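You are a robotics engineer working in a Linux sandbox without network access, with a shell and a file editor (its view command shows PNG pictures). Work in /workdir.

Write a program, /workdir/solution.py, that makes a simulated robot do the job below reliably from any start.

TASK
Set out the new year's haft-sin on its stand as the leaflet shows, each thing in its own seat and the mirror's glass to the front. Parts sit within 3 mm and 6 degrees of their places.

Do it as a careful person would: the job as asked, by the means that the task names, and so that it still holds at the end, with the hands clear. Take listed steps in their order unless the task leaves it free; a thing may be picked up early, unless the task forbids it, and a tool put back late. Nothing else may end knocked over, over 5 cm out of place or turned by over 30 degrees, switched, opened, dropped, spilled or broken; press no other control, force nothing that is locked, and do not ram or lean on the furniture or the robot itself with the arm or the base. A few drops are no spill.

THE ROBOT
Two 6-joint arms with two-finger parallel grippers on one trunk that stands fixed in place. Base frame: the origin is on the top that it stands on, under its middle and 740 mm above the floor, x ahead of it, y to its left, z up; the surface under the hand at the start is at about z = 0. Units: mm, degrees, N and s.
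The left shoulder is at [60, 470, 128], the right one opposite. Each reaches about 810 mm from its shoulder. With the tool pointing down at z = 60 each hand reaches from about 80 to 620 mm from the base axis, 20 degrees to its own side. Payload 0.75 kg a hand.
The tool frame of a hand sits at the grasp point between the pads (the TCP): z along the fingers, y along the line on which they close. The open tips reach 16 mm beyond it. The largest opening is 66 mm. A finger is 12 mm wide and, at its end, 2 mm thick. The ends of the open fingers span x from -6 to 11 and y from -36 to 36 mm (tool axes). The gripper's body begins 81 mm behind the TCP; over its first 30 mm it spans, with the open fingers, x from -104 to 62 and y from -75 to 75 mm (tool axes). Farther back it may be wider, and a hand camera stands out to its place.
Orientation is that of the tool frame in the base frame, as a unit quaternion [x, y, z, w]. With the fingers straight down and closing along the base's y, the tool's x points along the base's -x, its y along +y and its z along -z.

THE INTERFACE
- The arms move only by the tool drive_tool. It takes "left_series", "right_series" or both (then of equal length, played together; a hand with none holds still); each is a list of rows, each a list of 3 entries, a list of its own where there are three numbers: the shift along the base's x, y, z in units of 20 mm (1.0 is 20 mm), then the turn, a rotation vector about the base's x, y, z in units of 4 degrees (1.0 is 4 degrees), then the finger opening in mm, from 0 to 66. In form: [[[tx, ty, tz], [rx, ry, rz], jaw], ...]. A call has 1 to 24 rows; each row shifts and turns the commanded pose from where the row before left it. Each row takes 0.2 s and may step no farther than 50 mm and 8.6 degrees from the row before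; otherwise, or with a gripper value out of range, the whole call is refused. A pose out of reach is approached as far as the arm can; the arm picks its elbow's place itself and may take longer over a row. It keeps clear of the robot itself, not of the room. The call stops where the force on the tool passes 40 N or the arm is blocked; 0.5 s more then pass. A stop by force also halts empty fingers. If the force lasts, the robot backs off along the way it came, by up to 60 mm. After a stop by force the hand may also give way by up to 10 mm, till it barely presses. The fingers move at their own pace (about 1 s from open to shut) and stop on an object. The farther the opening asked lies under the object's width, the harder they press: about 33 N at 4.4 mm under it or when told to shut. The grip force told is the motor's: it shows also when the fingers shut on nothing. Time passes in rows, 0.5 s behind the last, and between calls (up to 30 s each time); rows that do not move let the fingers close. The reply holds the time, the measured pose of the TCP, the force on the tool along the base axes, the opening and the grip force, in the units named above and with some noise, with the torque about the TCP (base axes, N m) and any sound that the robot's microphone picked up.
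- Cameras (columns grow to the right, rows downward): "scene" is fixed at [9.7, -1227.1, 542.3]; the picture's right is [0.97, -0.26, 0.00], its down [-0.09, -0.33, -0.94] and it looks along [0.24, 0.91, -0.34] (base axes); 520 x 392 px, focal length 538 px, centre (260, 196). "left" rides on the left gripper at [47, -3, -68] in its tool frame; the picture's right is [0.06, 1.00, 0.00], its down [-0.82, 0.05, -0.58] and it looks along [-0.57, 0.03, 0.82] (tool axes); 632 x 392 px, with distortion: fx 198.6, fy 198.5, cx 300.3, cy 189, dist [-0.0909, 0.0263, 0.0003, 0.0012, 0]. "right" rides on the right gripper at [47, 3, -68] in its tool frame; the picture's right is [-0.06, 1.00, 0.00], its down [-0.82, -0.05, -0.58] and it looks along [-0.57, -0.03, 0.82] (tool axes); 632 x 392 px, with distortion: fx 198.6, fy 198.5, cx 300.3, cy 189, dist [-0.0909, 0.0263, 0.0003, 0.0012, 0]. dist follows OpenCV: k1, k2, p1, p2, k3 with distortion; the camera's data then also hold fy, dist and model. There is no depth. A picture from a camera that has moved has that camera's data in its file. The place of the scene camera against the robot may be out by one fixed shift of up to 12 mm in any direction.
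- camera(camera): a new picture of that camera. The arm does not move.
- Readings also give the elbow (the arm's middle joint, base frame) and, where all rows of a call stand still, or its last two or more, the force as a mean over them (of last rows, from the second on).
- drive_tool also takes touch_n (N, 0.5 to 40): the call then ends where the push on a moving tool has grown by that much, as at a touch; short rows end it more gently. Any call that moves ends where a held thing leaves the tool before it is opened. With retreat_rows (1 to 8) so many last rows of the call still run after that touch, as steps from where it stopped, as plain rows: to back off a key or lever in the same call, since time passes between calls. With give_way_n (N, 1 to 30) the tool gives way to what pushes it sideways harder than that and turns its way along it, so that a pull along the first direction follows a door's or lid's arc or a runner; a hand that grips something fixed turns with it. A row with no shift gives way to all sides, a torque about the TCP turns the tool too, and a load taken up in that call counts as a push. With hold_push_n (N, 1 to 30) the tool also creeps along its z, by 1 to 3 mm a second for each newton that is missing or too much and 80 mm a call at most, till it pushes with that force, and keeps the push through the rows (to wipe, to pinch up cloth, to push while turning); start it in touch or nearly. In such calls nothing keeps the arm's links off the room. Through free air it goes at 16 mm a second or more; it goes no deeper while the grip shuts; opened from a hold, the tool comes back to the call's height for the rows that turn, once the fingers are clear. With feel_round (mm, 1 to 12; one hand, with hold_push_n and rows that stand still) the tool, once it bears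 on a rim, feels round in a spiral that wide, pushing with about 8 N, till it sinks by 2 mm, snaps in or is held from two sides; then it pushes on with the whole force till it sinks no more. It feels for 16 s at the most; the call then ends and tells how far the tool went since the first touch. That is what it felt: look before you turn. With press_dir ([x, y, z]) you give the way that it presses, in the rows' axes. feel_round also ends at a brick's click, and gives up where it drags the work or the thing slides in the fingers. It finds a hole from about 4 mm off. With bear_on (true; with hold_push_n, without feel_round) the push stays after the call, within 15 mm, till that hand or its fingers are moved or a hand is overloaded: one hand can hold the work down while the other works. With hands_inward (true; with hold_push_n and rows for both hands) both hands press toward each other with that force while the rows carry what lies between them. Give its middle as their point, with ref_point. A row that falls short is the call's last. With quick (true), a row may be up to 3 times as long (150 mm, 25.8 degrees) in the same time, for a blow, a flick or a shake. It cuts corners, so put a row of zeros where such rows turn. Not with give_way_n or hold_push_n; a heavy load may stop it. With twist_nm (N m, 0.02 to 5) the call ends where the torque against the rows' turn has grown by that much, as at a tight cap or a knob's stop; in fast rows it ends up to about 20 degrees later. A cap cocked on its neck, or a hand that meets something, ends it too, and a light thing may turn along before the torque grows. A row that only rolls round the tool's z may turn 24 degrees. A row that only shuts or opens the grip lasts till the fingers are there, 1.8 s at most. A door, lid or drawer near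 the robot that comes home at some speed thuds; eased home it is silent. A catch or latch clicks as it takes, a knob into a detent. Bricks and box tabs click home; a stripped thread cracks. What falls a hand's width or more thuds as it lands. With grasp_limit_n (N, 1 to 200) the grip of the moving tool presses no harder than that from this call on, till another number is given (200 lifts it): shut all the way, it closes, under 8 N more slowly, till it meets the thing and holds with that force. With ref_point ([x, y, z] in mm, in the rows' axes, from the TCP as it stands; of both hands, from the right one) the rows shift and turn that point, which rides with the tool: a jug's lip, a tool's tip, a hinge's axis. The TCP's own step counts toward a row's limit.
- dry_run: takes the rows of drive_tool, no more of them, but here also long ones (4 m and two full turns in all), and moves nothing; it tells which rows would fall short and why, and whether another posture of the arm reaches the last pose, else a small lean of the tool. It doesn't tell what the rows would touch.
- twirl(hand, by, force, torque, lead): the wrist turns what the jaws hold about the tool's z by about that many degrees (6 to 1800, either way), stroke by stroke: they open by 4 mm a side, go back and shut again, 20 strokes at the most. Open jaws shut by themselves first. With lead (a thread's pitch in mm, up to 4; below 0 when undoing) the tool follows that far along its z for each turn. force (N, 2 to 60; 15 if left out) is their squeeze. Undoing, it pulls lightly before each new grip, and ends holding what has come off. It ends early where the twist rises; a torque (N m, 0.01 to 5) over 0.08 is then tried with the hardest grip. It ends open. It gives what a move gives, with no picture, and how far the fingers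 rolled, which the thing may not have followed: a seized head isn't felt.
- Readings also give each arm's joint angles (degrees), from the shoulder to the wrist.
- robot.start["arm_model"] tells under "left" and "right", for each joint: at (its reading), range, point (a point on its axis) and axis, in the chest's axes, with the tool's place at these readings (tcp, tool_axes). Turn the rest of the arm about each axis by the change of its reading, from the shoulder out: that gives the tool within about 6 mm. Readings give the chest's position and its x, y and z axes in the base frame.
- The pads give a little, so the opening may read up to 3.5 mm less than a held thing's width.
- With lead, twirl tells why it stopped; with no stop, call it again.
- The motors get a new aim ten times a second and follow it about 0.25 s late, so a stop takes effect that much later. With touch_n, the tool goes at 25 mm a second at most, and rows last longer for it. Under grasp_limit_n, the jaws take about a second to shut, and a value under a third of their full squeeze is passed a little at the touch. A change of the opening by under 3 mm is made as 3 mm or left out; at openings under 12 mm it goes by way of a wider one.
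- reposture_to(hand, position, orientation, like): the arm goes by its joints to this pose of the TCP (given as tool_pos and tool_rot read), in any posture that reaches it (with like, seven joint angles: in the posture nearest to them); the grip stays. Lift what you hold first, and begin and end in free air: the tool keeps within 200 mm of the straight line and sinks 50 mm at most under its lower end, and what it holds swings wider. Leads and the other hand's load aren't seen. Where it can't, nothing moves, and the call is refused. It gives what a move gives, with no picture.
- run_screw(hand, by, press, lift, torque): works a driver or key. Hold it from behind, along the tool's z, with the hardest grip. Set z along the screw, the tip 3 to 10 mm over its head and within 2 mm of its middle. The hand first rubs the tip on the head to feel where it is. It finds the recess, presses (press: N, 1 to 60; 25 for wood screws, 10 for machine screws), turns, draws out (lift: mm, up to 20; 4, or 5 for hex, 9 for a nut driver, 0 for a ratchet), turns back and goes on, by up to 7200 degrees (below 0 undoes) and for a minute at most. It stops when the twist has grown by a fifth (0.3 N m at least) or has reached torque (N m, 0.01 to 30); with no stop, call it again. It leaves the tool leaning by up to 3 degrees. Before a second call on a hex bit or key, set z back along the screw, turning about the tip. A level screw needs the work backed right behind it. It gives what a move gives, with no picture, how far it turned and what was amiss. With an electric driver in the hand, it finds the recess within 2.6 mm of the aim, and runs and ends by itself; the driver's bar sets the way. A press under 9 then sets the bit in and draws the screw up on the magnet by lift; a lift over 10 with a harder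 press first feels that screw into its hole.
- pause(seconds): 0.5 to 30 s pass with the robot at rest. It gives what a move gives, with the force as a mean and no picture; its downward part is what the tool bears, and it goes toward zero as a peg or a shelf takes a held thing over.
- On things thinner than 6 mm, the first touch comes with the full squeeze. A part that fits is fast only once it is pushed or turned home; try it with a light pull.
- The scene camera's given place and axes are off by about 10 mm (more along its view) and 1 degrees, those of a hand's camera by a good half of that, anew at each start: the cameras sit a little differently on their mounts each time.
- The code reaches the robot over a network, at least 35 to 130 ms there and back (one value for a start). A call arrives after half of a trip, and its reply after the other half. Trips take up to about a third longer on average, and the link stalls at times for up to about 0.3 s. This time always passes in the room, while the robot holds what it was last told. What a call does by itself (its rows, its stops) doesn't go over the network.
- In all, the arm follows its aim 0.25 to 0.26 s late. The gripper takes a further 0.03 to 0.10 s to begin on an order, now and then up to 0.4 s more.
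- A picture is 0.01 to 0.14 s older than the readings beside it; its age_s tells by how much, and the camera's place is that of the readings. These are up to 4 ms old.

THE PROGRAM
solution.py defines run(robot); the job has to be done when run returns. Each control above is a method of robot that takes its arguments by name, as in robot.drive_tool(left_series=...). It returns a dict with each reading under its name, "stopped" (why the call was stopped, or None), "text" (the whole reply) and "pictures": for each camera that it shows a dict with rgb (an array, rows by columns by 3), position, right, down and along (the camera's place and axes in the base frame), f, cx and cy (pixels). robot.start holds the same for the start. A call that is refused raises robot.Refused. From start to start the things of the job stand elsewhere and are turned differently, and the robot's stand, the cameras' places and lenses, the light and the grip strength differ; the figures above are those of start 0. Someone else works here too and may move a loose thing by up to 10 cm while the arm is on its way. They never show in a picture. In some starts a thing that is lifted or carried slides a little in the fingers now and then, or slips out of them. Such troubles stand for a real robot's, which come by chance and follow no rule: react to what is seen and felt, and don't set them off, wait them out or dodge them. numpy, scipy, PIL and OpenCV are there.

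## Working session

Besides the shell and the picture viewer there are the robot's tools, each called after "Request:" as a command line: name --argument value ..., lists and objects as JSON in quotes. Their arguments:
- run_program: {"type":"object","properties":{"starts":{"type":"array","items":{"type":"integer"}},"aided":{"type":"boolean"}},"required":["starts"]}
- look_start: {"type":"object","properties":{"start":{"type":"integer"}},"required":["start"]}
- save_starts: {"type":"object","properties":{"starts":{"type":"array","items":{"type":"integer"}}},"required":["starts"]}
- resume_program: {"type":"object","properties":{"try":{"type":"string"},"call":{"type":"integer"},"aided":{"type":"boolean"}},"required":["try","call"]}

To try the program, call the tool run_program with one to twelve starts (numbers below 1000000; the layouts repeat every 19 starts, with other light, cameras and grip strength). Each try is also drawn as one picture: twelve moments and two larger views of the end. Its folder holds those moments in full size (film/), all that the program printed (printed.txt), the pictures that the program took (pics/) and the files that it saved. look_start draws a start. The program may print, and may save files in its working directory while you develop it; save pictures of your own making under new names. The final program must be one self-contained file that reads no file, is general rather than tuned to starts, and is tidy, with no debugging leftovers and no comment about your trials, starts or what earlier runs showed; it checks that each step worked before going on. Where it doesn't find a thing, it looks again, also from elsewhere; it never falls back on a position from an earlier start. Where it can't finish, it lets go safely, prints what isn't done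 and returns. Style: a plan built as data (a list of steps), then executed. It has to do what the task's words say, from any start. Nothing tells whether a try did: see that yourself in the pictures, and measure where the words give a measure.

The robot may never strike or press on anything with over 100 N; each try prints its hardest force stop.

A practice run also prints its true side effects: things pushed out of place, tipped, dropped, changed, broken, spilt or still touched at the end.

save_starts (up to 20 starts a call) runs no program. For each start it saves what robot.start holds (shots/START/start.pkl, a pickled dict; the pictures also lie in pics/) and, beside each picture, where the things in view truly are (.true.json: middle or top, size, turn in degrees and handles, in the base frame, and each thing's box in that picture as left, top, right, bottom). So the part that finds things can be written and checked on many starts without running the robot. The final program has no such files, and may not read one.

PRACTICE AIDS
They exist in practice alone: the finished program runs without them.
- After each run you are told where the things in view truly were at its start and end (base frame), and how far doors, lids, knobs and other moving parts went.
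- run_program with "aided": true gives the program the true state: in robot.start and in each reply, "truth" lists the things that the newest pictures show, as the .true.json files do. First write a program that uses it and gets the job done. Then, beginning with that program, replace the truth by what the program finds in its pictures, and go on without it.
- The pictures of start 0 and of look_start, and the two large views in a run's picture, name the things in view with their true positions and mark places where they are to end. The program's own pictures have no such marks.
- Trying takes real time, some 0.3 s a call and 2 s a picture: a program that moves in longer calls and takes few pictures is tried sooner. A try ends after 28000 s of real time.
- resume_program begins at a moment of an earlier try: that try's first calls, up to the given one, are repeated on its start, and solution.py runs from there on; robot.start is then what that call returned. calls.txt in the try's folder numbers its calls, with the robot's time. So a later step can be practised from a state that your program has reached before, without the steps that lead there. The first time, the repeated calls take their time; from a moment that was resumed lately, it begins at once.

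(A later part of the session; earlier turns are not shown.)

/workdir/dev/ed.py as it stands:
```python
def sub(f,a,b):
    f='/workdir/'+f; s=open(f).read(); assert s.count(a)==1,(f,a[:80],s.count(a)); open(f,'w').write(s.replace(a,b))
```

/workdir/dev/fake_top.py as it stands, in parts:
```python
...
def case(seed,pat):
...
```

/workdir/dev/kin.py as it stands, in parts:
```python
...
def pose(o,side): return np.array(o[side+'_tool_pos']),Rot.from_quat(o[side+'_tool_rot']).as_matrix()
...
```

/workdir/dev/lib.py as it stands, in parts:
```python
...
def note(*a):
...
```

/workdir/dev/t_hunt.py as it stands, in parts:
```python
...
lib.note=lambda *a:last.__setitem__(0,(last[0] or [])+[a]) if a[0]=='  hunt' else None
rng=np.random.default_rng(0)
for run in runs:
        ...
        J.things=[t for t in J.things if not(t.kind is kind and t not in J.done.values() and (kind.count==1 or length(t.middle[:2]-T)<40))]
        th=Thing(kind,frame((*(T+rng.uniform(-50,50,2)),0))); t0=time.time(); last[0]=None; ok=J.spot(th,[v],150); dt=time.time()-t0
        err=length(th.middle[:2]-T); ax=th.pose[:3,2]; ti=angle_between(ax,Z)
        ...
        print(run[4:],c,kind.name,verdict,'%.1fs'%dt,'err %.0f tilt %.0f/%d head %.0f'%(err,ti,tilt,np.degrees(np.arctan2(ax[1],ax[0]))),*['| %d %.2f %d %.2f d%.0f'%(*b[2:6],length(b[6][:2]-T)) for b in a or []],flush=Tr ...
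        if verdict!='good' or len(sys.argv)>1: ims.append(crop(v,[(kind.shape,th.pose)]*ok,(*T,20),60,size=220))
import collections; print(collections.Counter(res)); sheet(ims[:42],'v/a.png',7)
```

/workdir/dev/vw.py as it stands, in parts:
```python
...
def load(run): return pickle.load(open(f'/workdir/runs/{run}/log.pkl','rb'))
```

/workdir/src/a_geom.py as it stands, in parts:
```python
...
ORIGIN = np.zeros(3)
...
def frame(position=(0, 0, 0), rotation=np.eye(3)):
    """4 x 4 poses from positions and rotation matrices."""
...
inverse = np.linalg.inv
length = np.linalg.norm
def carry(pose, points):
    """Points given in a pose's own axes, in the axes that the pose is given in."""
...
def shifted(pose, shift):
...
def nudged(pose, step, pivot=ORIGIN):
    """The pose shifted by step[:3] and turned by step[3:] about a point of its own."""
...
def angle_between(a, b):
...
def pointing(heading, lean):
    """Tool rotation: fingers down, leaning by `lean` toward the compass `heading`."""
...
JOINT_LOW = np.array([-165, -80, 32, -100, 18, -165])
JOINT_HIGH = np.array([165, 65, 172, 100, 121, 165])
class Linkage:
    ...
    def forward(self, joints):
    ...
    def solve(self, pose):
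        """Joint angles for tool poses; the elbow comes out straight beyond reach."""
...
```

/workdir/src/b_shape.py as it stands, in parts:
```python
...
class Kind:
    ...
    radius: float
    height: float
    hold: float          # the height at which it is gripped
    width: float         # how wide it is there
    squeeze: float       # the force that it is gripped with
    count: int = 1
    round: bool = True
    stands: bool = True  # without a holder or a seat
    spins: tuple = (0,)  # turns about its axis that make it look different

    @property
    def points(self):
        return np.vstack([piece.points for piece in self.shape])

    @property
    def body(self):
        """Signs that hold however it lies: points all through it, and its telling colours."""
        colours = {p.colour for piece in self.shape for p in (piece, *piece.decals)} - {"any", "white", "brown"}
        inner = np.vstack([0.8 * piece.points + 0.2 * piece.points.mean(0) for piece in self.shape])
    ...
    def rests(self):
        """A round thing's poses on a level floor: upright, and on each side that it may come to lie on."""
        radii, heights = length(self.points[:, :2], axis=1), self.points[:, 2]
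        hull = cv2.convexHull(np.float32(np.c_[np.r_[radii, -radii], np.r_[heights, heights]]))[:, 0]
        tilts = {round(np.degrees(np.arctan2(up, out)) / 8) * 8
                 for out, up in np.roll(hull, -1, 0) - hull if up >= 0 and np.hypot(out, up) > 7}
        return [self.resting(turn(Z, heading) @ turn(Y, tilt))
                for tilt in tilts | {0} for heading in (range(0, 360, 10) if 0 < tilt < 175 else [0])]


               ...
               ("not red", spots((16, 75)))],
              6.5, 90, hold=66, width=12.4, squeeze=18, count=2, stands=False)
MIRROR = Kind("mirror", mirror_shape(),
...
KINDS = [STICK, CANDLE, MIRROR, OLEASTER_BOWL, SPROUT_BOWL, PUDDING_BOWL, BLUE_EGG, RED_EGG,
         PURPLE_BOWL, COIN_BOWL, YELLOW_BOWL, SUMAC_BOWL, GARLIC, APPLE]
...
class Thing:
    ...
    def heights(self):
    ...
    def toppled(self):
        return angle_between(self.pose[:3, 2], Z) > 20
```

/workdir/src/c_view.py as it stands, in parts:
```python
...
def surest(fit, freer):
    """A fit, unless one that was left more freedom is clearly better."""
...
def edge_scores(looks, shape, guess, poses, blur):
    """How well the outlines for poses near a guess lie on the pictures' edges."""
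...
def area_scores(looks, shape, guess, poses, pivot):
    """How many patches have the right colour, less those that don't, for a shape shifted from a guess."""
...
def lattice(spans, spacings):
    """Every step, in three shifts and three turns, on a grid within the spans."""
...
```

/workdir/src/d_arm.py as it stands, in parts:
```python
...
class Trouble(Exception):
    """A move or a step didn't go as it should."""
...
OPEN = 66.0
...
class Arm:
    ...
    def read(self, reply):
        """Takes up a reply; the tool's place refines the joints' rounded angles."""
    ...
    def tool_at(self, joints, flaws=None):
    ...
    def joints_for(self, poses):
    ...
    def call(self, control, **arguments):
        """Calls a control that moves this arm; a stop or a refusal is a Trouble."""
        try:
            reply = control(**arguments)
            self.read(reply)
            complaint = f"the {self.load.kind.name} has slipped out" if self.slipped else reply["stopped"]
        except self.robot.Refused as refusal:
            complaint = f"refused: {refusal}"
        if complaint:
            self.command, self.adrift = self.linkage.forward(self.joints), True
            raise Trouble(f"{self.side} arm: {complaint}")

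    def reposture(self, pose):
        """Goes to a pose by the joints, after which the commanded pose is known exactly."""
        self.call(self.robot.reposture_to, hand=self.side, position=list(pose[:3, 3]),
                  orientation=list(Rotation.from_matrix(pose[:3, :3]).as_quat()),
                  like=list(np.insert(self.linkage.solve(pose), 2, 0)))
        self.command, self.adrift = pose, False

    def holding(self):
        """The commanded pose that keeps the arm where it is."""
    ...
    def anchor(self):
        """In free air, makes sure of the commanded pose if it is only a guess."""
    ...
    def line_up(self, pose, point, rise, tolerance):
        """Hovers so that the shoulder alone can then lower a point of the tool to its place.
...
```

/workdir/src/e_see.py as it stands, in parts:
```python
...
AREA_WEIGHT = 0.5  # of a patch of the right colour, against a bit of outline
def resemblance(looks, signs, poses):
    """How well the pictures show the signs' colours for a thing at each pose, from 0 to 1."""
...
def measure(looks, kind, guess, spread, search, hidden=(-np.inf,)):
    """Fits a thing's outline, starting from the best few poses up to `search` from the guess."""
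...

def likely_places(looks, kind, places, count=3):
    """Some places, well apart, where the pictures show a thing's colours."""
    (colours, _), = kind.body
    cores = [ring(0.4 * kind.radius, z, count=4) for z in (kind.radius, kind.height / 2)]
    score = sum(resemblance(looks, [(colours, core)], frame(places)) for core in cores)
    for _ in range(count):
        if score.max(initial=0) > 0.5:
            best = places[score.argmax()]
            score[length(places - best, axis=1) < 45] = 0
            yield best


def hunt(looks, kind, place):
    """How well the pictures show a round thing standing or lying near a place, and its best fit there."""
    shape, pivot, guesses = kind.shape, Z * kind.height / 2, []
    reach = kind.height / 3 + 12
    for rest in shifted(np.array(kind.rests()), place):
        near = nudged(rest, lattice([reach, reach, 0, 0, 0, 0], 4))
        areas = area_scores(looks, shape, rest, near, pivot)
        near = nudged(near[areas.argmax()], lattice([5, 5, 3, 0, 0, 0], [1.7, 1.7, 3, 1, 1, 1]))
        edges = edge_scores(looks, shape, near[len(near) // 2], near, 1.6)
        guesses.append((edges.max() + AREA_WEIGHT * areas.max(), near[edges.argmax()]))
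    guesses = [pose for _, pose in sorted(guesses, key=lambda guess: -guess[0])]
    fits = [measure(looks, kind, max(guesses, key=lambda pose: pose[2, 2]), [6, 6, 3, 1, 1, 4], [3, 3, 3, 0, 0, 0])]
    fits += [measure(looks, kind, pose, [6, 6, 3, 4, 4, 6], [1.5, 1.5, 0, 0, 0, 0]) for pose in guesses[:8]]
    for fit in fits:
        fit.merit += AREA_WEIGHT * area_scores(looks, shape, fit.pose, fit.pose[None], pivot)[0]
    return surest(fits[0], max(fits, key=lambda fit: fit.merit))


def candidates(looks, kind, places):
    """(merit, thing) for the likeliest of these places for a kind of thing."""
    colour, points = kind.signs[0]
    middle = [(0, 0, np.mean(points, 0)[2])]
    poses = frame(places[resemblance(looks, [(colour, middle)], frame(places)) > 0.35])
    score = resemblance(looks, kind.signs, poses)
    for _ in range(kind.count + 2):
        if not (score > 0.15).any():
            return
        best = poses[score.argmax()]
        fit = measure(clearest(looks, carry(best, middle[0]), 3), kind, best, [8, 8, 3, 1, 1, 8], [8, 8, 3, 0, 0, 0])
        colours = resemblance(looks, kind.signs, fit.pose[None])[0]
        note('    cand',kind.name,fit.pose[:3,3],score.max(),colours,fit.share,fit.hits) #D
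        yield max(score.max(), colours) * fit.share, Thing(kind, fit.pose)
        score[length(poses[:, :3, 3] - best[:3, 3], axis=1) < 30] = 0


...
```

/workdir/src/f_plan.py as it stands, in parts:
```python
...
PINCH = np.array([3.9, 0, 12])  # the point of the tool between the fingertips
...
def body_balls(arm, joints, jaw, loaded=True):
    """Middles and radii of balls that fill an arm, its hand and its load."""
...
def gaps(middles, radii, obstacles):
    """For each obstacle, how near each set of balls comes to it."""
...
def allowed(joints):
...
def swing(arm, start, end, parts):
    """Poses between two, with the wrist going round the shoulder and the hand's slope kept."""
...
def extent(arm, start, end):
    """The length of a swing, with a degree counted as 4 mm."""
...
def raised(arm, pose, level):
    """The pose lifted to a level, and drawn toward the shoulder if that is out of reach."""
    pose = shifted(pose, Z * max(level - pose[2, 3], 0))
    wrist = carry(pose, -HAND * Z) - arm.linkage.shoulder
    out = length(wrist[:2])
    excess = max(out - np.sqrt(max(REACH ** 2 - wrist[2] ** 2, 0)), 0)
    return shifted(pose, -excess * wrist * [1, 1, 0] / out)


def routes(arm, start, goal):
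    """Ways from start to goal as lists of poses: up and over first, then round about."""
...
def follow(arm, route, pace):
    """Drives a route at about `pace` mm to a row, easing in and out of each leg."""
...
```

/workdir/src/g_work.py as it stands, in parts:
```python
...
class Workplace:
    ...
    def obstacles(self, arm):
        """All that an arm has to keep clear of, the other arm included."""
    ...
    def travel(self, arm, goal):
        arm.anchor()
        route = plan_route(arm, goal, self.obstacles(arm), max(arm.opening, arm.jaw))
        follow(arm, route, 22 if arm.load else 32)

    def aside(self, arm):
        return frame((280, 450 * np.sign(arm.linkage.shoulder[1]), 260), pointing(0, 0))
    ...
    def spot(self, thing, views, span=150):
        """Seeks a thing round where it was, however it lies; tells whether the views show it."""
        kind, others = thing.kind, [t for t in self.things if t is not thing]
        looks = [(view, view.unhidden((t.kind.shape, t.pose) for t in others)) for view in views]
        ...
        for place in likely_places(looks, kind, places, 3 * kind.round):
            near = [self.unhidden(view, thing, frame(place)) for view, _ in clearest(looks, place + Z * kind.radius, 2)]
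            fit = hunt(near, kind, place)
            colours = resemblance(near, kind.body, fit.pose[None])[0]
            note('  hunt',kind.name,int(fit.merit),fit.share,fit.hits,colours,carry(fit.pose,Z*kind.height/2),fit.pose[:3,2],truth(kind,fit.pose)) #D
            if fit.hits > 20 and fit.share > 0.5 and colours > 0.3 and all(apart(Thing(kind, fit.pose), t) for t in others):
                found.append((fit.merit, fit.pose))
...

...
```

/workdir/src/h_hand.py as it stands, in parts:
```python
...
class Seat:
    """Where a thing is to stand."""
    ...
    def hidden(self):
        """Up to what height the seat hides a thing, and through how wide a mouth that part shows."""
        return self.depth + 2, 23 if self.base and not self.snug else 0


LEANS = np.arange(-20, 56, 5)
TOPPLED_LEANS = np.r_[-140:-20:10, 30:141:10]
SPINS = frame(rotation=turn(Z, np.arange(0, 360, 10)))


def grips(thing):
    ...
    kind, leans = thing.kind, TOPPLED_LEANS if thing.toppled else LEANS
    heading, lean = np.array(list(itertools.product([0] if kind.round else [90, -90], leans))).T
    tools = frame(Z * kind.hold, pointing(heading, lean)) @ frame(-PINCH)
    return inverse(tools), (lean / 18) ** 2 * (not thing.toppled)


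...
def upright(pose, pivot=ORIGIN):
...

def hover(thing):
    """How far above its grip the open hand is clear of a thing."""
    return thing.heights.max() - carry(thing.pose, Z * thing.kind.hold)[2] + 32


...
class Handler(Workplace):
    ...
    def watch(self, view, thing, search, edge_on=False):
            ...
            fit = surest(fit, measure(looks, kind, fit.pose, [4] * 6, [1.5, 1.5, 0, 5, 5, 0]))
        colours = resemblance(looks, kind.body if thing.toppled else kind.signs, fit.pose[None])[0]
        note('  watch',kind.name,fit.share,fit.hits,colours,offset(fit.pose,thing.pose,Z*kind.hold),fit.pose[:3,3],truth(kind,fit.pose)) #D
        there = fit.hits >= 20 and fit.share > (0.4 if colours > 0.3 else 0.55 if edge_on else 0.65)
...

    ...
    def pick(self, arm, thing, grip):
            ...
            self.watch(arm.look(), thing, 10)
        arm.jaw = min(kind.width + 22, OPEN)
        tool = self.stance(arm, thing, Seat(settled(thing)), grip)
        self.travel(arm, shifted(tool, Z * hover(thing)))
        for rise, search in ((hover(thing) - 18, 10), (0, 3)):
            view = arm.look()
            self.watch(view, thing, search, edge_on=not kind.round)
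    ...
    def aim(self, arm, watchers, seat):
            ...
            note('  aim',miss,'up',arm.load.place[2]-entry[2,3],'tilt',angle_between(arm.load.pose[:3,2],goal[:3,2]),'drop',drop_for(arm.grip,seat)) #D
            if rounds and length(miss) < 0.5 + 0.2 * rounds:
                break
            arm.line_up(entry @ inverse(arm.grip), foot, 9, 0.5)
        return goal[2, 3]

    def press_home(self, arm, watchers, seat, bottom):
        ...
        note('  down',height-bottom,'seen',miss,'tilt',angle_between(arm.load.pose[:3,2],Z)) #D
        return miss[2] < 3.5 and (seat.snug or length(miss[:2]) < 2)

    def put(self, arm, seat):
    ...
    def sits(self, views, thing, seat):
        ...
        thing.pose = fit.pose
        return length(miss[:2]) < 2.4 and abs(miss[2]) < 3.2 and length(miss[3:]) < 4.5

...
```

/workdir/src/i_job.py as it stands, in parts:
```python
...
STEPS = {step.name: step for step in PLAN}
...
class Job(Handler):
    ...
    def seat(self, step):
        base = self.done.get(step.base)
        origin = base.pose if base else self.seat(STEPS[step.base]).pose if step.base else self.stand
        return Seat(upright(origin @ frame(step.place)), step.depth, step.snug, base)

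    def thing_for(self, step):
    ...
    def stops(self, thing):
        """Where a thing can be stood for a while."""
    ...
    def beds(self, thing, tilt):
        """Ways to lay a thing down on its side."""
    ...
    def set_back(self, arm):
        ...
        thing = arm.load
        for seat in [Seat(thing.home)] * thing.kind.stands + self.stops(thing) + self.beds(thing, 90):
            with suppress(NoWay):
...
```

View /workdir/v/a.png

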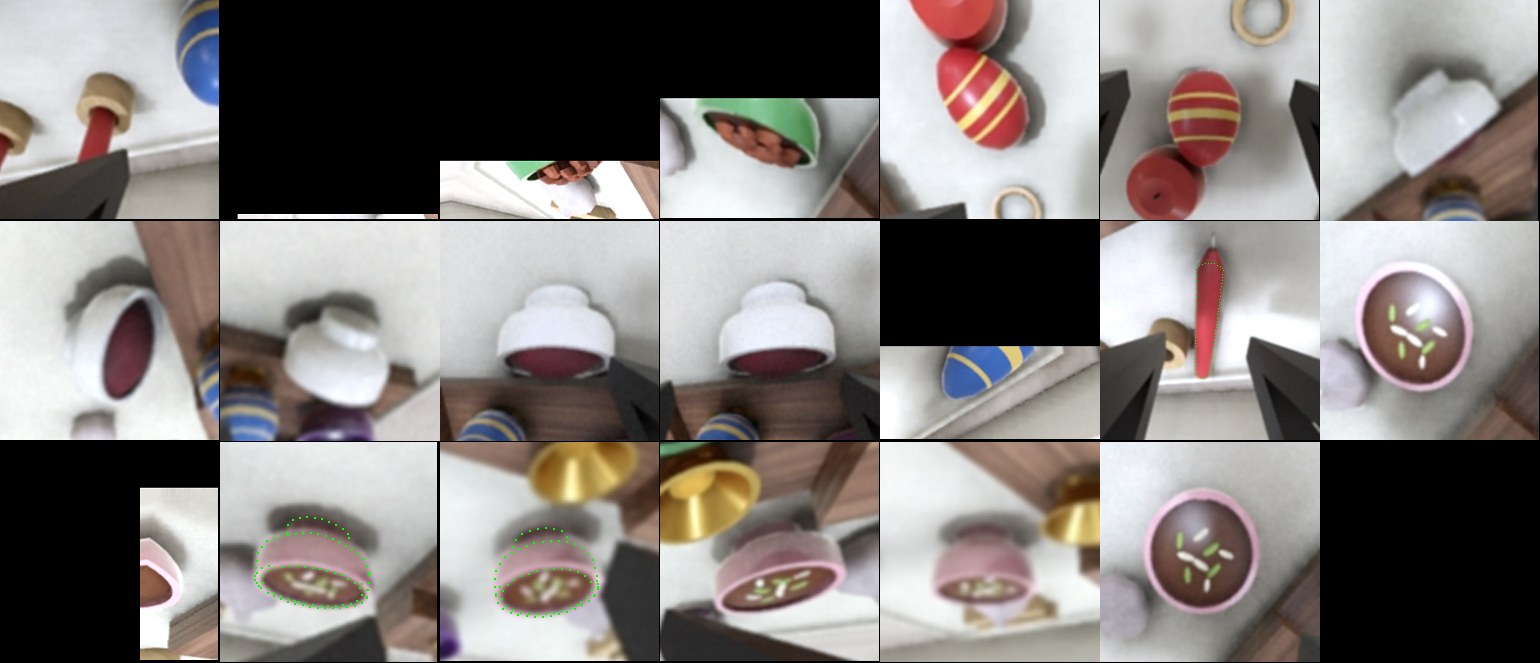

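```bash
cd /workdir; python - <<'E'
import sys; sys.path.insert(0,'dev')
from ed import sub
s=open('src/e_see.py').read()
a=s.index('def hunt('); b=s.index('def candidates(')
s=s[:a]+'''def hunt(looks, thing, place):
    """The best fit for a round thing that stands or lies near a place, with its colours counted in."""
    kind, guesses = thing.kind, []
    shape, pivot, reach = kind.shape, Z * kind.height / 2, kind.height / 3 + 12

    def fitted(pose, tilt, search):
        fit = measure(looks, kind, pose, [6, 6, 3, tilt, tilt, 6], search)
        return replace(fit, merit=fit.merit + AREA_WEIGHT * area_score(looks, kind, fit.pose))

    for rest in [*shifted(np.array(kind.rests()), place), thing.pose]:
        near = nudged(rest, lattice([reach, reach, 0, 0, 0, 0], 4))
        areas = area_scores(looks, shape, rest, near, pivot)
        rough = near[areas.argmax()]
        near = nudged(rough, lattice([5, 5, 3, 0, 0, 0], [1.7, 1.7, 3, 1, 1, 1]))
        edges = edge_scores(looks, shape, rough, near, 1.6)
        guesses.append((edges.max() + AREA_WEIGHT * areas.max(), near[edges.argmax()]))
    guesses = [pose for _, pose in sorted(guesses, key=lambda guess: -guess[0])]
    standing = fitted(max(guesses, key=lambda pose: pose[2, 2] > 0.99), 1, [3, 3, 3, 0, 0, 0])
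    lying = sorted((fitted(pose, 4, [1.5, 1.5, 0, 0, 0, 5]) for pose in guesses[:8]), key=lambda fit: -fit.merit)
    lying += [fitted(fit.pose, 4, [3, 3, 1.5, 6, 6, 6]) for fit in lying[:2]]
    return surest(standing, max(lying, key=lambda fit: fit.merit))


'''+s[b:]
s=s.replace('''def likely_places(''','''def area_score(looks, kind, pose):
    return area_scores(looks, kind.shape, pose, pose[None], ORIGIN)[0]


def likely_places(''')
open('src/e_see.py','w').write(s)
sub('src/g_work.py','''            fit = hunt(near, kind, place)
            colours = resemblance(near, kind.body, fit.pose[None])[0]
''','''            fit = hunt(near, thing, place)
            colours = area_score(near, kind, fit.pose)
''')
sub('src/g_work.py','colours > 0.3 and','colours > 0 and')
sub('dev/t_hunt.py',"[(kind.shape,th.pose)]*ok,","[(kind.shape,th.pose if ok else max(P,key=lambda f:f.merit).pose)] if P else [],")
sub('dev/t_hunt.py',"t0=time.time(); last[0]=None;","t0=time.time(); last[0]=None; P.clear();")
sub('dev/t_hunt.py',"rng=np.random.default_rng(0)","rng=np.random.default_rng(0); P=[]; _h=lib.hunt; lib.hunt=lambda *a:(P.append(_h(*a)),P[-1])[1]")
sub('dev/t_hunt.py',"if verdict!='good' or len(sys.argv)>1:","if verdict!='good' or pat!='.':")
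E
(python dev/t_hunt.py . 027_start2 027_start3 > /tmp/h1 &  python dev/t_hunt.py . 027_start7 027_start11 > /tmp/h2; wait); cat /tmp/h1 /tmp/h2 | grep -v ' good ' | cut -c1-170; cat /tmp/h1 /tmp/h2 | grep -o ' [0-9.]*s ' | sort -n | tail -3;  python dev/t_hunt.py 'sumac|egg@(509|511|514|83|441|87)$|candle@214' 027_start7 027_start11 | cut -c1-170
```

```text
start2 83 candle none 1.8s err 27 tilt 0/0 head 0 | 20 0.57 13 19.63 d26 | 20 0.57 13 19.63 d26
start3 399 oleaster bowl none 0.0s err 26 tilt 0/55 head 0
start3 401 oleaster bowl none 1.0s err 53 tilt 0/55 head 0 | 67 0.39 47 69.66 d25
Counter({'good': 38, 'none': 3})
start7 349 pudding bowl WRONG 1.0s err 15 tilt 56/55 head 29 | 58 0.82 40 58.83 d10 | 59 0.69 34 61.23 d15
start7 509 red egg none 4.4s err 21 tilt 0/72 head 0 | 101 0.47 74 83.67 d3 | 39 0.38 33 27.24 d2 | 39 0.38 33 27.24 d2
start7 514 red egg none 5.1s err 23 tilt 0/72 head 0 | 114 0.44 70 102.85 d3 | 48 0.40 36 41.45 d5 | 48 0.40 36 41.45 d5
start7 655 sumac bowl none 1.0s err 16 tilt 0/55 head 0 | 22 0.38 62 -7.47 d154 | 24 0.56 33 0.00 d14
start7 657 sumac bowl none 1.5s err 69 tilt 0/55 head 0 | 76 0.48 65 43.99 d5 | 74 0.45 70 41.99 d17 | 64 0.39 54 47.59 d25
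start7 660 sumac bowl none 0.6s err 24 tilt 0/55 head 0 | 13 0.28 29 -2.23 d157
start11 83 blue egg WRONG 2.2s err 8 tilt 152/81 head 106 | 130 0.56 39 211.73 d8
start11 382 pudding bowl WRONG 0.5s err 18 tilt 0/0 head 34 | 42 0.64 61 10.66 d18
start11 388 pudding bowl WRONG 1.9s err 16 tilt 0/0 head -61 | 31 0.63 44 6.85 d16 | 30 0.25 60 23.59 d171 | 10 0.35 27 -3.48 d25
start11 390 pudding bowl none 2.3s err 42 tilt 0/0 head 0 | 62 0.56 102 -1.08 d14 | 229 0.32 132 363.04 d76 | 52 0.60 92 -3.18 d14
start11 392 pudding bowl WRONG 0.5s err 23 tilt 0/0 head -33 | 39 0.70 50 15.66 d23
Counter({'good': 37, 'none': 6, 'WRONG': 5})
 6.0s 
 6.2s 
 7.9s 
start7 441 blue egg good 3.0s err 5 tilt 103/104 head 152 | 179 0.96 153 136.97 d5 | 60 0.40 46 62.86 d7
start7 509 red egg none 4.5s err 67 tilt 0/72 head 0 | 100 0.48 74 83.87 d2 | 4 0.44 93 -86.21 d109 | 0 0.00 0 0.00 d145
start7 511 red egg good 4.0s err 12 tilt 81/72 head -162 | 49 0.83 60 13.12 d12 | 13 0.57 27 0.77 d3 | 16 0.55 26 3.60 d3
start7 514 red egg none 5.3s err 25 tilt 0/72 head 0 | 109 0.43 68 102.23 d4 | 46 0.37 35 39.22 d5 | 46 0.37 35 39.22 d5
start7 655 sumac bowl none 0.5s err 44 tilt 0/55 head 0 | 24 0.54 33 0.00 d19
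start7 657 sumac bowl none 1.6s err 59 tilt 0/55 head 0 | 77 0.48 66 43.99 d5 | 73 0.44 67 40.79 d20 | 61 0.45 49 46.79 d26
start7 660 sumac bowl none 1.1s err 59 tilt 0/55 head 0 | 17 0.34 32 0.55 d164 | 29 0.42 37 0.00 d162
start7 665 sumac bowl good 1.8s err 5 tilt 55/55 head 90 | 175 0.81 132 138.78 d5 | 170 0.77 124 138.38 d5 | 115 0.49 104 92.33 d34
start7 670 sumac bowl good 0.6s err 5 tilt 57/55 head 90 | 95 0.57 88 54.37 d5
start7 672 sumac bowl good 0.7s err 5 tilt 57/55 head 90 | 110 0.61 112 51.93 d5
start11 83 blue egg none 2.4s err 60 tilt 0/81 head 0 | 137 0.44 55 203.67 d12
start11 87 blue egg good 3.9s err 6 tilt 81/81 head -72 | 229 0.83 161 203.71 d6 | 231 0.87 170 206.78 d6
start11 214 candle good 8.5s err 5 tilt 90/90 head 156 | 135 0.79 67 138.10 d13 | 157 0.98 88 151.04 d5 | 69 0.50 57 52.45 d29
Counter({'good': 7, 'none': 6})
```

View /workdir/v/a.png

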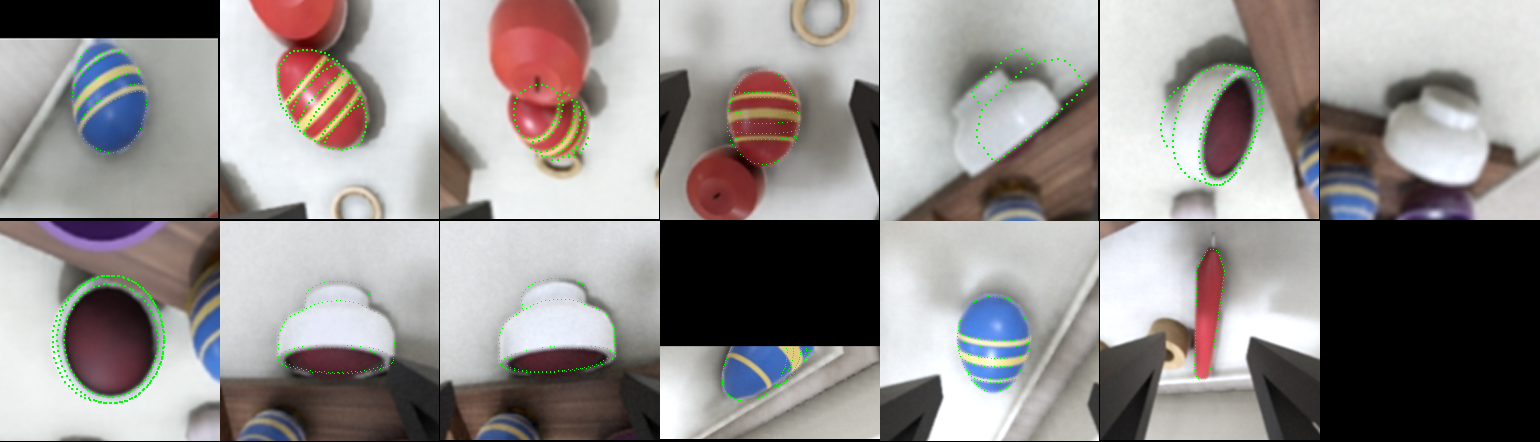

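```bash
cd /workdir; python - <<'E'
import sys; sys.path.insert(0,'dev')
from ed import sub
sub('src/b_shape.py','np.hypot(out, up) > 7}','np.hypot(out, up) > 4.5}')
from lib import *
for k in KINDS:
    if k.round: print(k.name,sorted({round(angle_between(r[:3,2],Z)) for r in k.rests()}))
E
python dev/t_hunt.py 'egg@(509|511|514|83|441|87)$' 027_start7 027_start11 | cut -c1-170; cd dev; python fake_top.py . 0 60 > /tmp/ft0; grep -c ^ok /tmp/ft0; grep '^FAIL\|!!' /tmp/ft0 | cut -c1-220
```

```text
candlestick [0, 88, 112, 176]
candle [0, 88, 112, 176]
oleaster bowl [0, 56, 72, 88, 176]
sprout bowl [0, 56, 72, 88, 104, 176]
pudding bowl [0, 56, 72, 88, 176]
blue egg [0, 40, 48, 72, 88, 104, 112, 136, 152]
red egg [0, 40, 48, 72, 88, 104, 112, 136, 152]
purple bowl [0, 56, 72, 88, 176]
coin bowl [0, 56, 72, 88, 176]
yellow bowl [0, 56, 72, 88, 176]
sumac bowl [0, 56, 72, 88, 176]
garlic [0, 32, 72, 104, 136, 176]
apple [0, 40, 72, 96, 144, 160]
start7 441 blue egg good 4.9s err 5 tilt 103/104 head 152 | 179 0.96 155 135.88 d5 | 60 0.40 46 62.86 d7
start7 509 red egg good 7.8s err 4 tilt 70/72 head -163 | 187 0.97 153 119.26 d4 | 10 0.42 86 -74.83 d116 | 0 0.00 0 0.00 d145
start7 511 red egg good 6.5s err 2 tilt 73/72 head -162 | 57 0.96 65 16.01 d2 | 13 0.57 27 0.77 d3 | 16 0.55 26 3.60 d3
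start7 514 red egg good 8.4s err 4 tilt 70/72 head -163 | 195 0.94 151 132.49 d4 | 46 0.37 35 39.22 d5 | 46 0.37 35 39.22 d5
start11 83 blue egg good 4.2s err 6 tilt 78/81 head -71 | 212 0.64 84 285.50 d6
start11 87 blue egg good 6.4s err 6 tilt 80/81 head -71 | 230 0.83 162 204.71 d6 | 230 0.88 172 207.78 d6
Counter({'good': 6})
59
FAIL 2 L15 right candle (524,-103) tilt 112 head 60 2s |  !!no way 
ok   29 L17 left candlestick (533,20) tilt 88 head 110 18s | l10/50r> sp-16 !!left arm has no clear  l12/60r> sp-16 !!left arm has no clear  l14/50r> sp-16 !!left arm has no clear  l17/80r>l0/5>
ok   37 L3 coin bowl (181,-58) tilt 88 head -100 10s | r17/60r> sp-16 !!right arm has no clear r21/50r>r1/0>
ok   38 L4 blue egg (405,326) tilt 72 head -50 16s | l9/30r> sp-16 !!left arm has no clear  l11/30r> sp-5r2/5>
```

```bash
cd /workdir/dev; cat > t3.py <<'E'
import sys; sys.argv=['x','.','0','0']
from fake_top import *
import fake_top
_p=lib.plan_route
def pr(arm,goal,obstacles,jaw,room=16):
    try: return _p(arm,goal,obstacles,jaw,room)
    except NoWay:
        ends=np.array([arm.tool,goal]); print('NOWAY',arm.joints_for(ends),ends[:,:3,3],ends[:,:3,2]); import collections; C=collections.Counter()
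        for route in routes(arm,*ends):
            poses=np.vstack([swing(arm,a,b,np.linspace(0,1,int(extent(arm,a,b)/10)+2)[1:]) for a,b in zip(route,route[1:])]); j=arm.joints_for(poses)
            if not allowed(j).all(): C['joint',tuple(np.nonzero(((j<JOINT_LOW)|(j>JOINT_HIGH)).any(0))[0])]+=1; continue
            g=gaps(*body_balls(arm,j,jaw),obstacles); o,k=np.unravel_index(g.argmin(),g.shape); C['obs',o,tuple(np.round(obstacles[o][:2]).tolist())]+=1
        print(C); raise
lib.plan_route=pr
for s in (29,37,38): case(s,'.')
E
python t3.py 2>&1 | cut -c1-400
```

```text
NOWAY [[ 38.77  36.05  74.81  21.83  33.57 -49.44]
 [ 71.96  38.13  73.6   25.83 111.46  31.9 ]] [[520.78  47.01  73.53]
 [100.96  82.48  87.73]] [[ 0.34 -0.53 -0.78]
 [-0.59  0.49 -0.64]]
Counter({('joint', (np.int64(4),)): 230, ('joint', (np.int64(2), np.int64(4))): 140, ('obs', np.int64(0), (336.0, 10.0)): 68, ('obs', np.int64(5), (336.0, 152.0)): 30, ('joint', (np.int64(1), np.int64(2))): 14, ('joint', (np.int64(1), np.int64(2), np.int64(4))): 12, ('obs', np.int64(15), (500.0, 108.0)): 6, ('joint', (np.int64(2),)): 4, ('obs', np.int64(29), (136.0, 2.0)): 3, ('obs', np.int64(8), 
NOWAY [[  40.54   38.93   66.51    7.65   45.59  143.64]
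 [  68.11   39.42   76.17   35.64  113.49 -142.64]] [[519.63  51.65  70.48]
 [ 99.31  85.78  92.38]] [[ 0.31 -0.39 -0.87]
 [-0.75  0.43 -0.5 ]]
Counter({('joint', (np.int64(4),)): 232, ('joint', (np.int64(2), np.int64(4))): 132, ('obs', np.int64(29), (136.0, 2.0)): 92, ('joint', (np.int64(1), np.int64(2))): 31, ('obs', np.int64(0), (336.0, 10.0)): 10, ('obs', np.int64(19), (115.0, -130.0)): 6, ('joint', (np.int64(1), np.int64(2), np.int64(4))): 5, ('obs', np.int64(3), (-10.0, 0.0)): 4, ('obs', np.int64(5), (336.0, 152.0)): 4, ('joint', (n
NOWAY [[ 36.29  38.75  69.41  29.57  42.47 -50.84]
 [ 71.96  38.13  73.6   25.83 111.46  31.9 ]] [[522.55  47.64  73.71]
 [100.96  82.48  87.73]] [[ 0.22 -0.58 -0.79]
 [-0.59  0.49 -0.64]]
Counter({('joint', (np.int64(4),)): 223, ('joint', (np.int64(2), np.int64(4))): 146, ('obs', np.int64(0), (336.0, 10.0)): 75, ('obs', np.int64(5), (336.0, 152.0)): 26, ('joint', (np.int64(1), np.int64(2))): 17, ('joint', (np.int64(1), np.int64(2), np.int64(4))): 13, ('obs', np.int64(15), (500.0, 108.0)): 4, ('obs', np.int64(29), (136.0, 2.0)): 3, ('joint', (np.int64(2),)): 3, ('obs', np.int64(24),
ok   29 L17 left candlestick (533,20) tilt 88 head 110 31s | l10/50r> sp-16 !!left arm has no clear  l12/60r> sp-16 !!left arm has no clear  l14/50r> sp-16 !!left arm has no clear  l17/80r>l0/5>
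NOWAY [[  82.69    3.45  124.25  -40.08   29.6  -151.65]
 [  59.97   24.22  112.09   80.82   55.54 -128.06]] [[174.74 -75.16  74.51]
 [141.43  -4.47  60.38]] [[ 0.37  0.41 -0.83]
 [-0.56  0.66 -0.5 ]]
Counter({('joint', (np.int64(5),)): 361, ('obs', np.int64(19), (67.0, -180.0)): 73, ('obs', np.int64(21), (262.0, -104.0)): 46, ('obs', np.int64(0), (336.0, 10.0)): 13, ('obs', np.int64(4), (-10.0, 0.0)): 8, ('joint', (np.int64(4), np.int64(5))): 7, ('joint', (np.int64(2), np.int64(4), np.int64(5))): 4, ('obs', np.int64(3), (-10.0, 0.0)): 2, ('obs', np.int64(28), (336.0, -132.0)): 2, ('joint', (np
ok   37 L3 coin bowl (181,-58) tilt 88 head -100 14s | r17/60r> sp-16 !!right arm has no clear r21/50r>r1/0>
NOWAY [[ 30.05  36.49  76.22 -13.82 107.06 -19.23]
 [ 86.15  31.04  83.56 -25.46  43.32  51.43]] [[409.54 320.4   69.38]
 [156.31 -83.99  56.34]] [[-0.43  0.51 -0.74]
 [ 0.32 -0.38 -0.87]]
Counter({('joint', (np.int64(4),)): 189, ('joint', (np.int64(2), np.int64(4))): 115, ('obs', np.int64(33), (412.0, 182.0)): 66, ('obs', np.int64(29), (412.0, 60.0)): 38, ('obs', np.int64(31), (412.0, 60.0)): 29, ('obs', np.int64(24), (332.0, 60.0)): 23, ('obs', np.int64(30), (412.0, 60.0)): 16, ('joint', (np.int64(2),)): 13, ('joint', (np.int64(1), np.int64(2), np.int64(4))): 9, ('obs', np.int64(3
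ok   38 L4 blue egg (405,326) tilt 72 head -50 23s | l9/30r> sp-16 !!left arm has no clear  l11/30r> sp-5r2/5>
```

```bash
cd /workdir; python - <<'E'
import sys; sys.path.insert(0,'dev')
from ed import sub
sub('src/d_arm.py','''        """Calls a control that moves this arm; a stop or a refusal is a Trouble."""
        try:
            reply = control(**arguments)
            self.read(reply)
            complaint = f"the {self.load.kind.name} has slipped out" if self.slipped else reply["stopped"]
        except self.robot.Refused as refusal:
            complaint = f"refused: {refusal}"
        if complaint:
            self.command, self.adrift = self.linkage.forward(self.joints), True
            raise Trouble(f"{self.side} arm: {complaint}")

    def reposture(self, pose):
        """Goes to a pose by the joints, after which the commanded pose is known exactly."""
        self.call(self.robot.reposture_to, hand=self.side, position=list(pose[:3, 3]),
                  orientation=list(Rotation.from_matrix(pose[:3, :3]).as_quat()),
                  like=list(np.insert(self.linkage.solve(pose), 2, 0)))
        self.command, self.adrift = pose, False
''','''        """Calls a control that moves this arm; it is a Trouble if that stops or falls short."""
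        reply = control(**arguments)
        self.read(reply)
        complaint = (self.slipped and f"the {self.load.kind.name} has slipped out" or reply["stopped"]
                     or "out of reach" in reply["text"] and "a pose is out of reach")
        if complaint:
            self.command = self.linkage.forward(self.joints) if reply["stopped"] else self.holding()
            self.adrift = True
            raise Trouble(f"{self.side} arm: {complaint}")

    def reposture(self, pose):
        """Goes to a pose by the joints if it can, after which the commanded pose is known exactly."""
        with suppress(self.robot.Refused):
            self.call(self.robot.reposture_to, hand=self.side, position=list(pose[:3, 3]),
                      orientation=list(Rotation.from_matrix(pose[:3, :3]).as_quat()),
                      like=list(np.insert(self.linkage.solve(pose), 2, 0)))
            self.command, self.adrift = pose, False
        if self.adrift: note('  reposture refused',self.joints) #D
''')
sub('src/g_work.py','''        follow(arm, route, 22 if arm.load else 32)
''','''        follow(arm, route, 22 if arm.load else 32)
        arm.anchor()
''')
sub('src/f_plan.py','''    """The pose lifted to a level, and drawn toward the shoulder if that is out of reach."""''',
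'''    """The pose lifted to a level, as far as the arm's reach and joints let it."""''')
sub('src/f_plan.py','''    return shifted(pose, -excess * wrist * [1, 1, 0] / out)
''','''    joints = arm.joints_for(shifted(pose, -excess * wrist * [1, 1, 0] / out))
    return arm.tool_at(joints.clip(JOINT_LOW + 1, JOINT_HIGH - 1))
''')
sub('src/b_shape.py','''    spins: tuple = (0,)  # turns about its axis that make it look different
''','''    spins: tuple = (0,)  # turns about its axis that make it look different
    holds: tuple = ()    # other heights at which it can be gripped once it has fallen
''')
sub('src/b_shape.py','count=2, stands=False)','count=2, stands=False, holds=(50, 34))')
sub('src/h_hand.py','''    heading, lean = np.array(list(itertools.product([0] if kind.round else [90, -90], leans))).T
    tools = frame(Z * kind.hold, pointing(heading, lean)) @ frame(-PINCH)
    return inverse(tools), (lean / 18) ** 2 * (not thing.toppled)
''','''    holds = (kind.hold, *kind.holds * thing.toppled)
    heading, lean, hold = np.array(list(itertools.product([0] if kind.round else [90, -90], leans, holds))).T
    tools = frame(np.outer(hold, Z), pointing(heading, lean)) @ frame(-PINCH)
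    return inverse(tools), (lean / 18) ** 2 * (not thing.toppled) + (kind.hold - hold) / 10
''')
sub('src/b_shape.py','''        return angle_between(self.pose[:3, 2], Z) > 20''','''        return bool(angle_between(self.pose[:3, 2], Z) > 20)''')
sub('src/h_hand.py','''def hover(thing):
    """How far above its grip the open hand is clear of a thing."""
    return thing.heights.max() - carry(thing.pose, Z * thing.kind.hold)[2] + 32
''','''def hover(thing, tool):
    """How far above a pose that grips a thing the open hand is clear of it."""
    return thing.heights.max() - carry(tool, PINCH)[2] + 32
''')
sub('src/h_hand.py','''        arm.jaw = min(kind.width + 22, OPEN)
''','''        arm.jaw = min(kind.width + (13 if thing.toppled else 22), OPEN)
''')
sub('src/h_hand.py','''shifted(tool, Z * hover(thing)))
        for rise, search in ((hover(thing) - 18, 10), (0, 3)):''','''shifted(tool, Z * hover(thing, tool)))
        for rise, search in ((hover(thing, tool) - 18, 10), (0, 3)):''')
sub('src/h_hand.py','Z * hover(thing)))\n\n    def sits','Z * hover(thing, arm.tool)))\n\n    def sits')
sub('src/h_hand.py','''        return self.depth + 2, 23 if self.base and not self.snug else 0
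''','''        return self.depth + 2, 23 if self.base and not self.snug else 0

    @property
    def play(self):
        """How far off its place a thing may be let go, where the seat doesn't guide it."""
        return 1.6 if self.depth else 8
''')
sub('src/h_hand.py','''            if rounds and length(miss) < 0.5 + 0.2 * rounds:
                break
            arm.line_up(entry @ inverse(arm.grip), foot, 9, 0.5)''','''            if rounds and length(miss) < 0.3 * seat.play + 0.2 * rounds:
                break
            arm.line_up(entry @ inverse(arm.grip), foot, 9, 0.3 * seat.play)''')
sub('src/h_hand.py','length(miss[:2]) < 2)\n','length(miss[:2]) < seat.play)\n')
sub('src/h_hand.py','''        return length(miss[:2]) < 2.4 and abs(miss[2]) < 3.2 and''','''        return length(miss[:2]) < (2.7 if seat.snug else 2.1) and abs(miss[2]) < 3.2 and''')
sub('src/h_hand.py','''        colours = resemblance(looks, kind.body if thing.toppled else kind.signs, fit.pose[None])[0]
''','''        colours = area_score(looks, kind, fit.pose) if thing.toppled else resemblance(looks, kind.signs, fit.pose[None])[0]
''')
sub('src/i_job.py','''        base = self.done.get(step.base)
        origin = base.pose if base else self.seat(STEPS[step.base]).pose if step.base else self.stand
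        return Seat(upright(origin @ frame(step.place)), step.depth, step.snug, base)
''','''        """A step's seat; a loose one is midway between where the plan and its base have it."""
        base = self.done.get(step.base)
        pose = (self.seat(STEPS[step.base]).pose if step.base else self.stand) @ frame(step.place)
        if base:
            pose = shifted(pose, (carry(base.pose, step.place) - pose[:3, 3]) * (1 if step.snug else 0.5))
        return Seat(pose, step.depth, step.snug, base)
''')
sub('src/i_job.py','''        for seat in [Seat(thing.home)] * thing.kind.stands + self.stops(thing) + self.beds(thing, 90):''',
'''        homes = [Seat(thing.home)] if thing.kind.stands and thing.home[2, 2] > 0.99 else []
        for seat in homes + self.stops(thing) + self.beds(thing, 90):''')
E
cd dev; (python fake_top.py . 0 60 > /tmp/ft0 & python fake_top.py 'candle$' 100 150 > /tmp/ft1; wait); for f in /tmp/ft0 /tmp/ft1; do grep -c ^ok $f; grep '^FAIL\|!!' $f | cut -c1-220; done
```

```text
Still running in the background as job /tmp/bash_jobs.1000/95432e46ab1a (pid 2117).
```

```bash
cd /workdir; ls; ls /tmp/bash_jobs.1000/95432e46ab1a; cat /tmp/bash_jobs.1000/95432e46ab1a/stderr; cat /tmp/bash_jobs.1000/95432e46ab1a/stdout | tail -20; cat /tmp/bash_jobs.1000/95432e46ab1a/rc; ps aux | grep python | head; tail -5 /tmp/ft0 /tmp/ft1
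```

```text
dev
keep
old
pics
runs
shots
solution.py
src
start0
tab.py
tab.txt
v
pid
stderr
stdout
waiter
agent     2276  0.0  0.0   4320  2692 ?        S    02:58   0:00 grep pythoncat: /tmp/bash_jobs.1000/95432e46ab1a/rc: No such file or directory
tail: option used in invalid context -- 5
```

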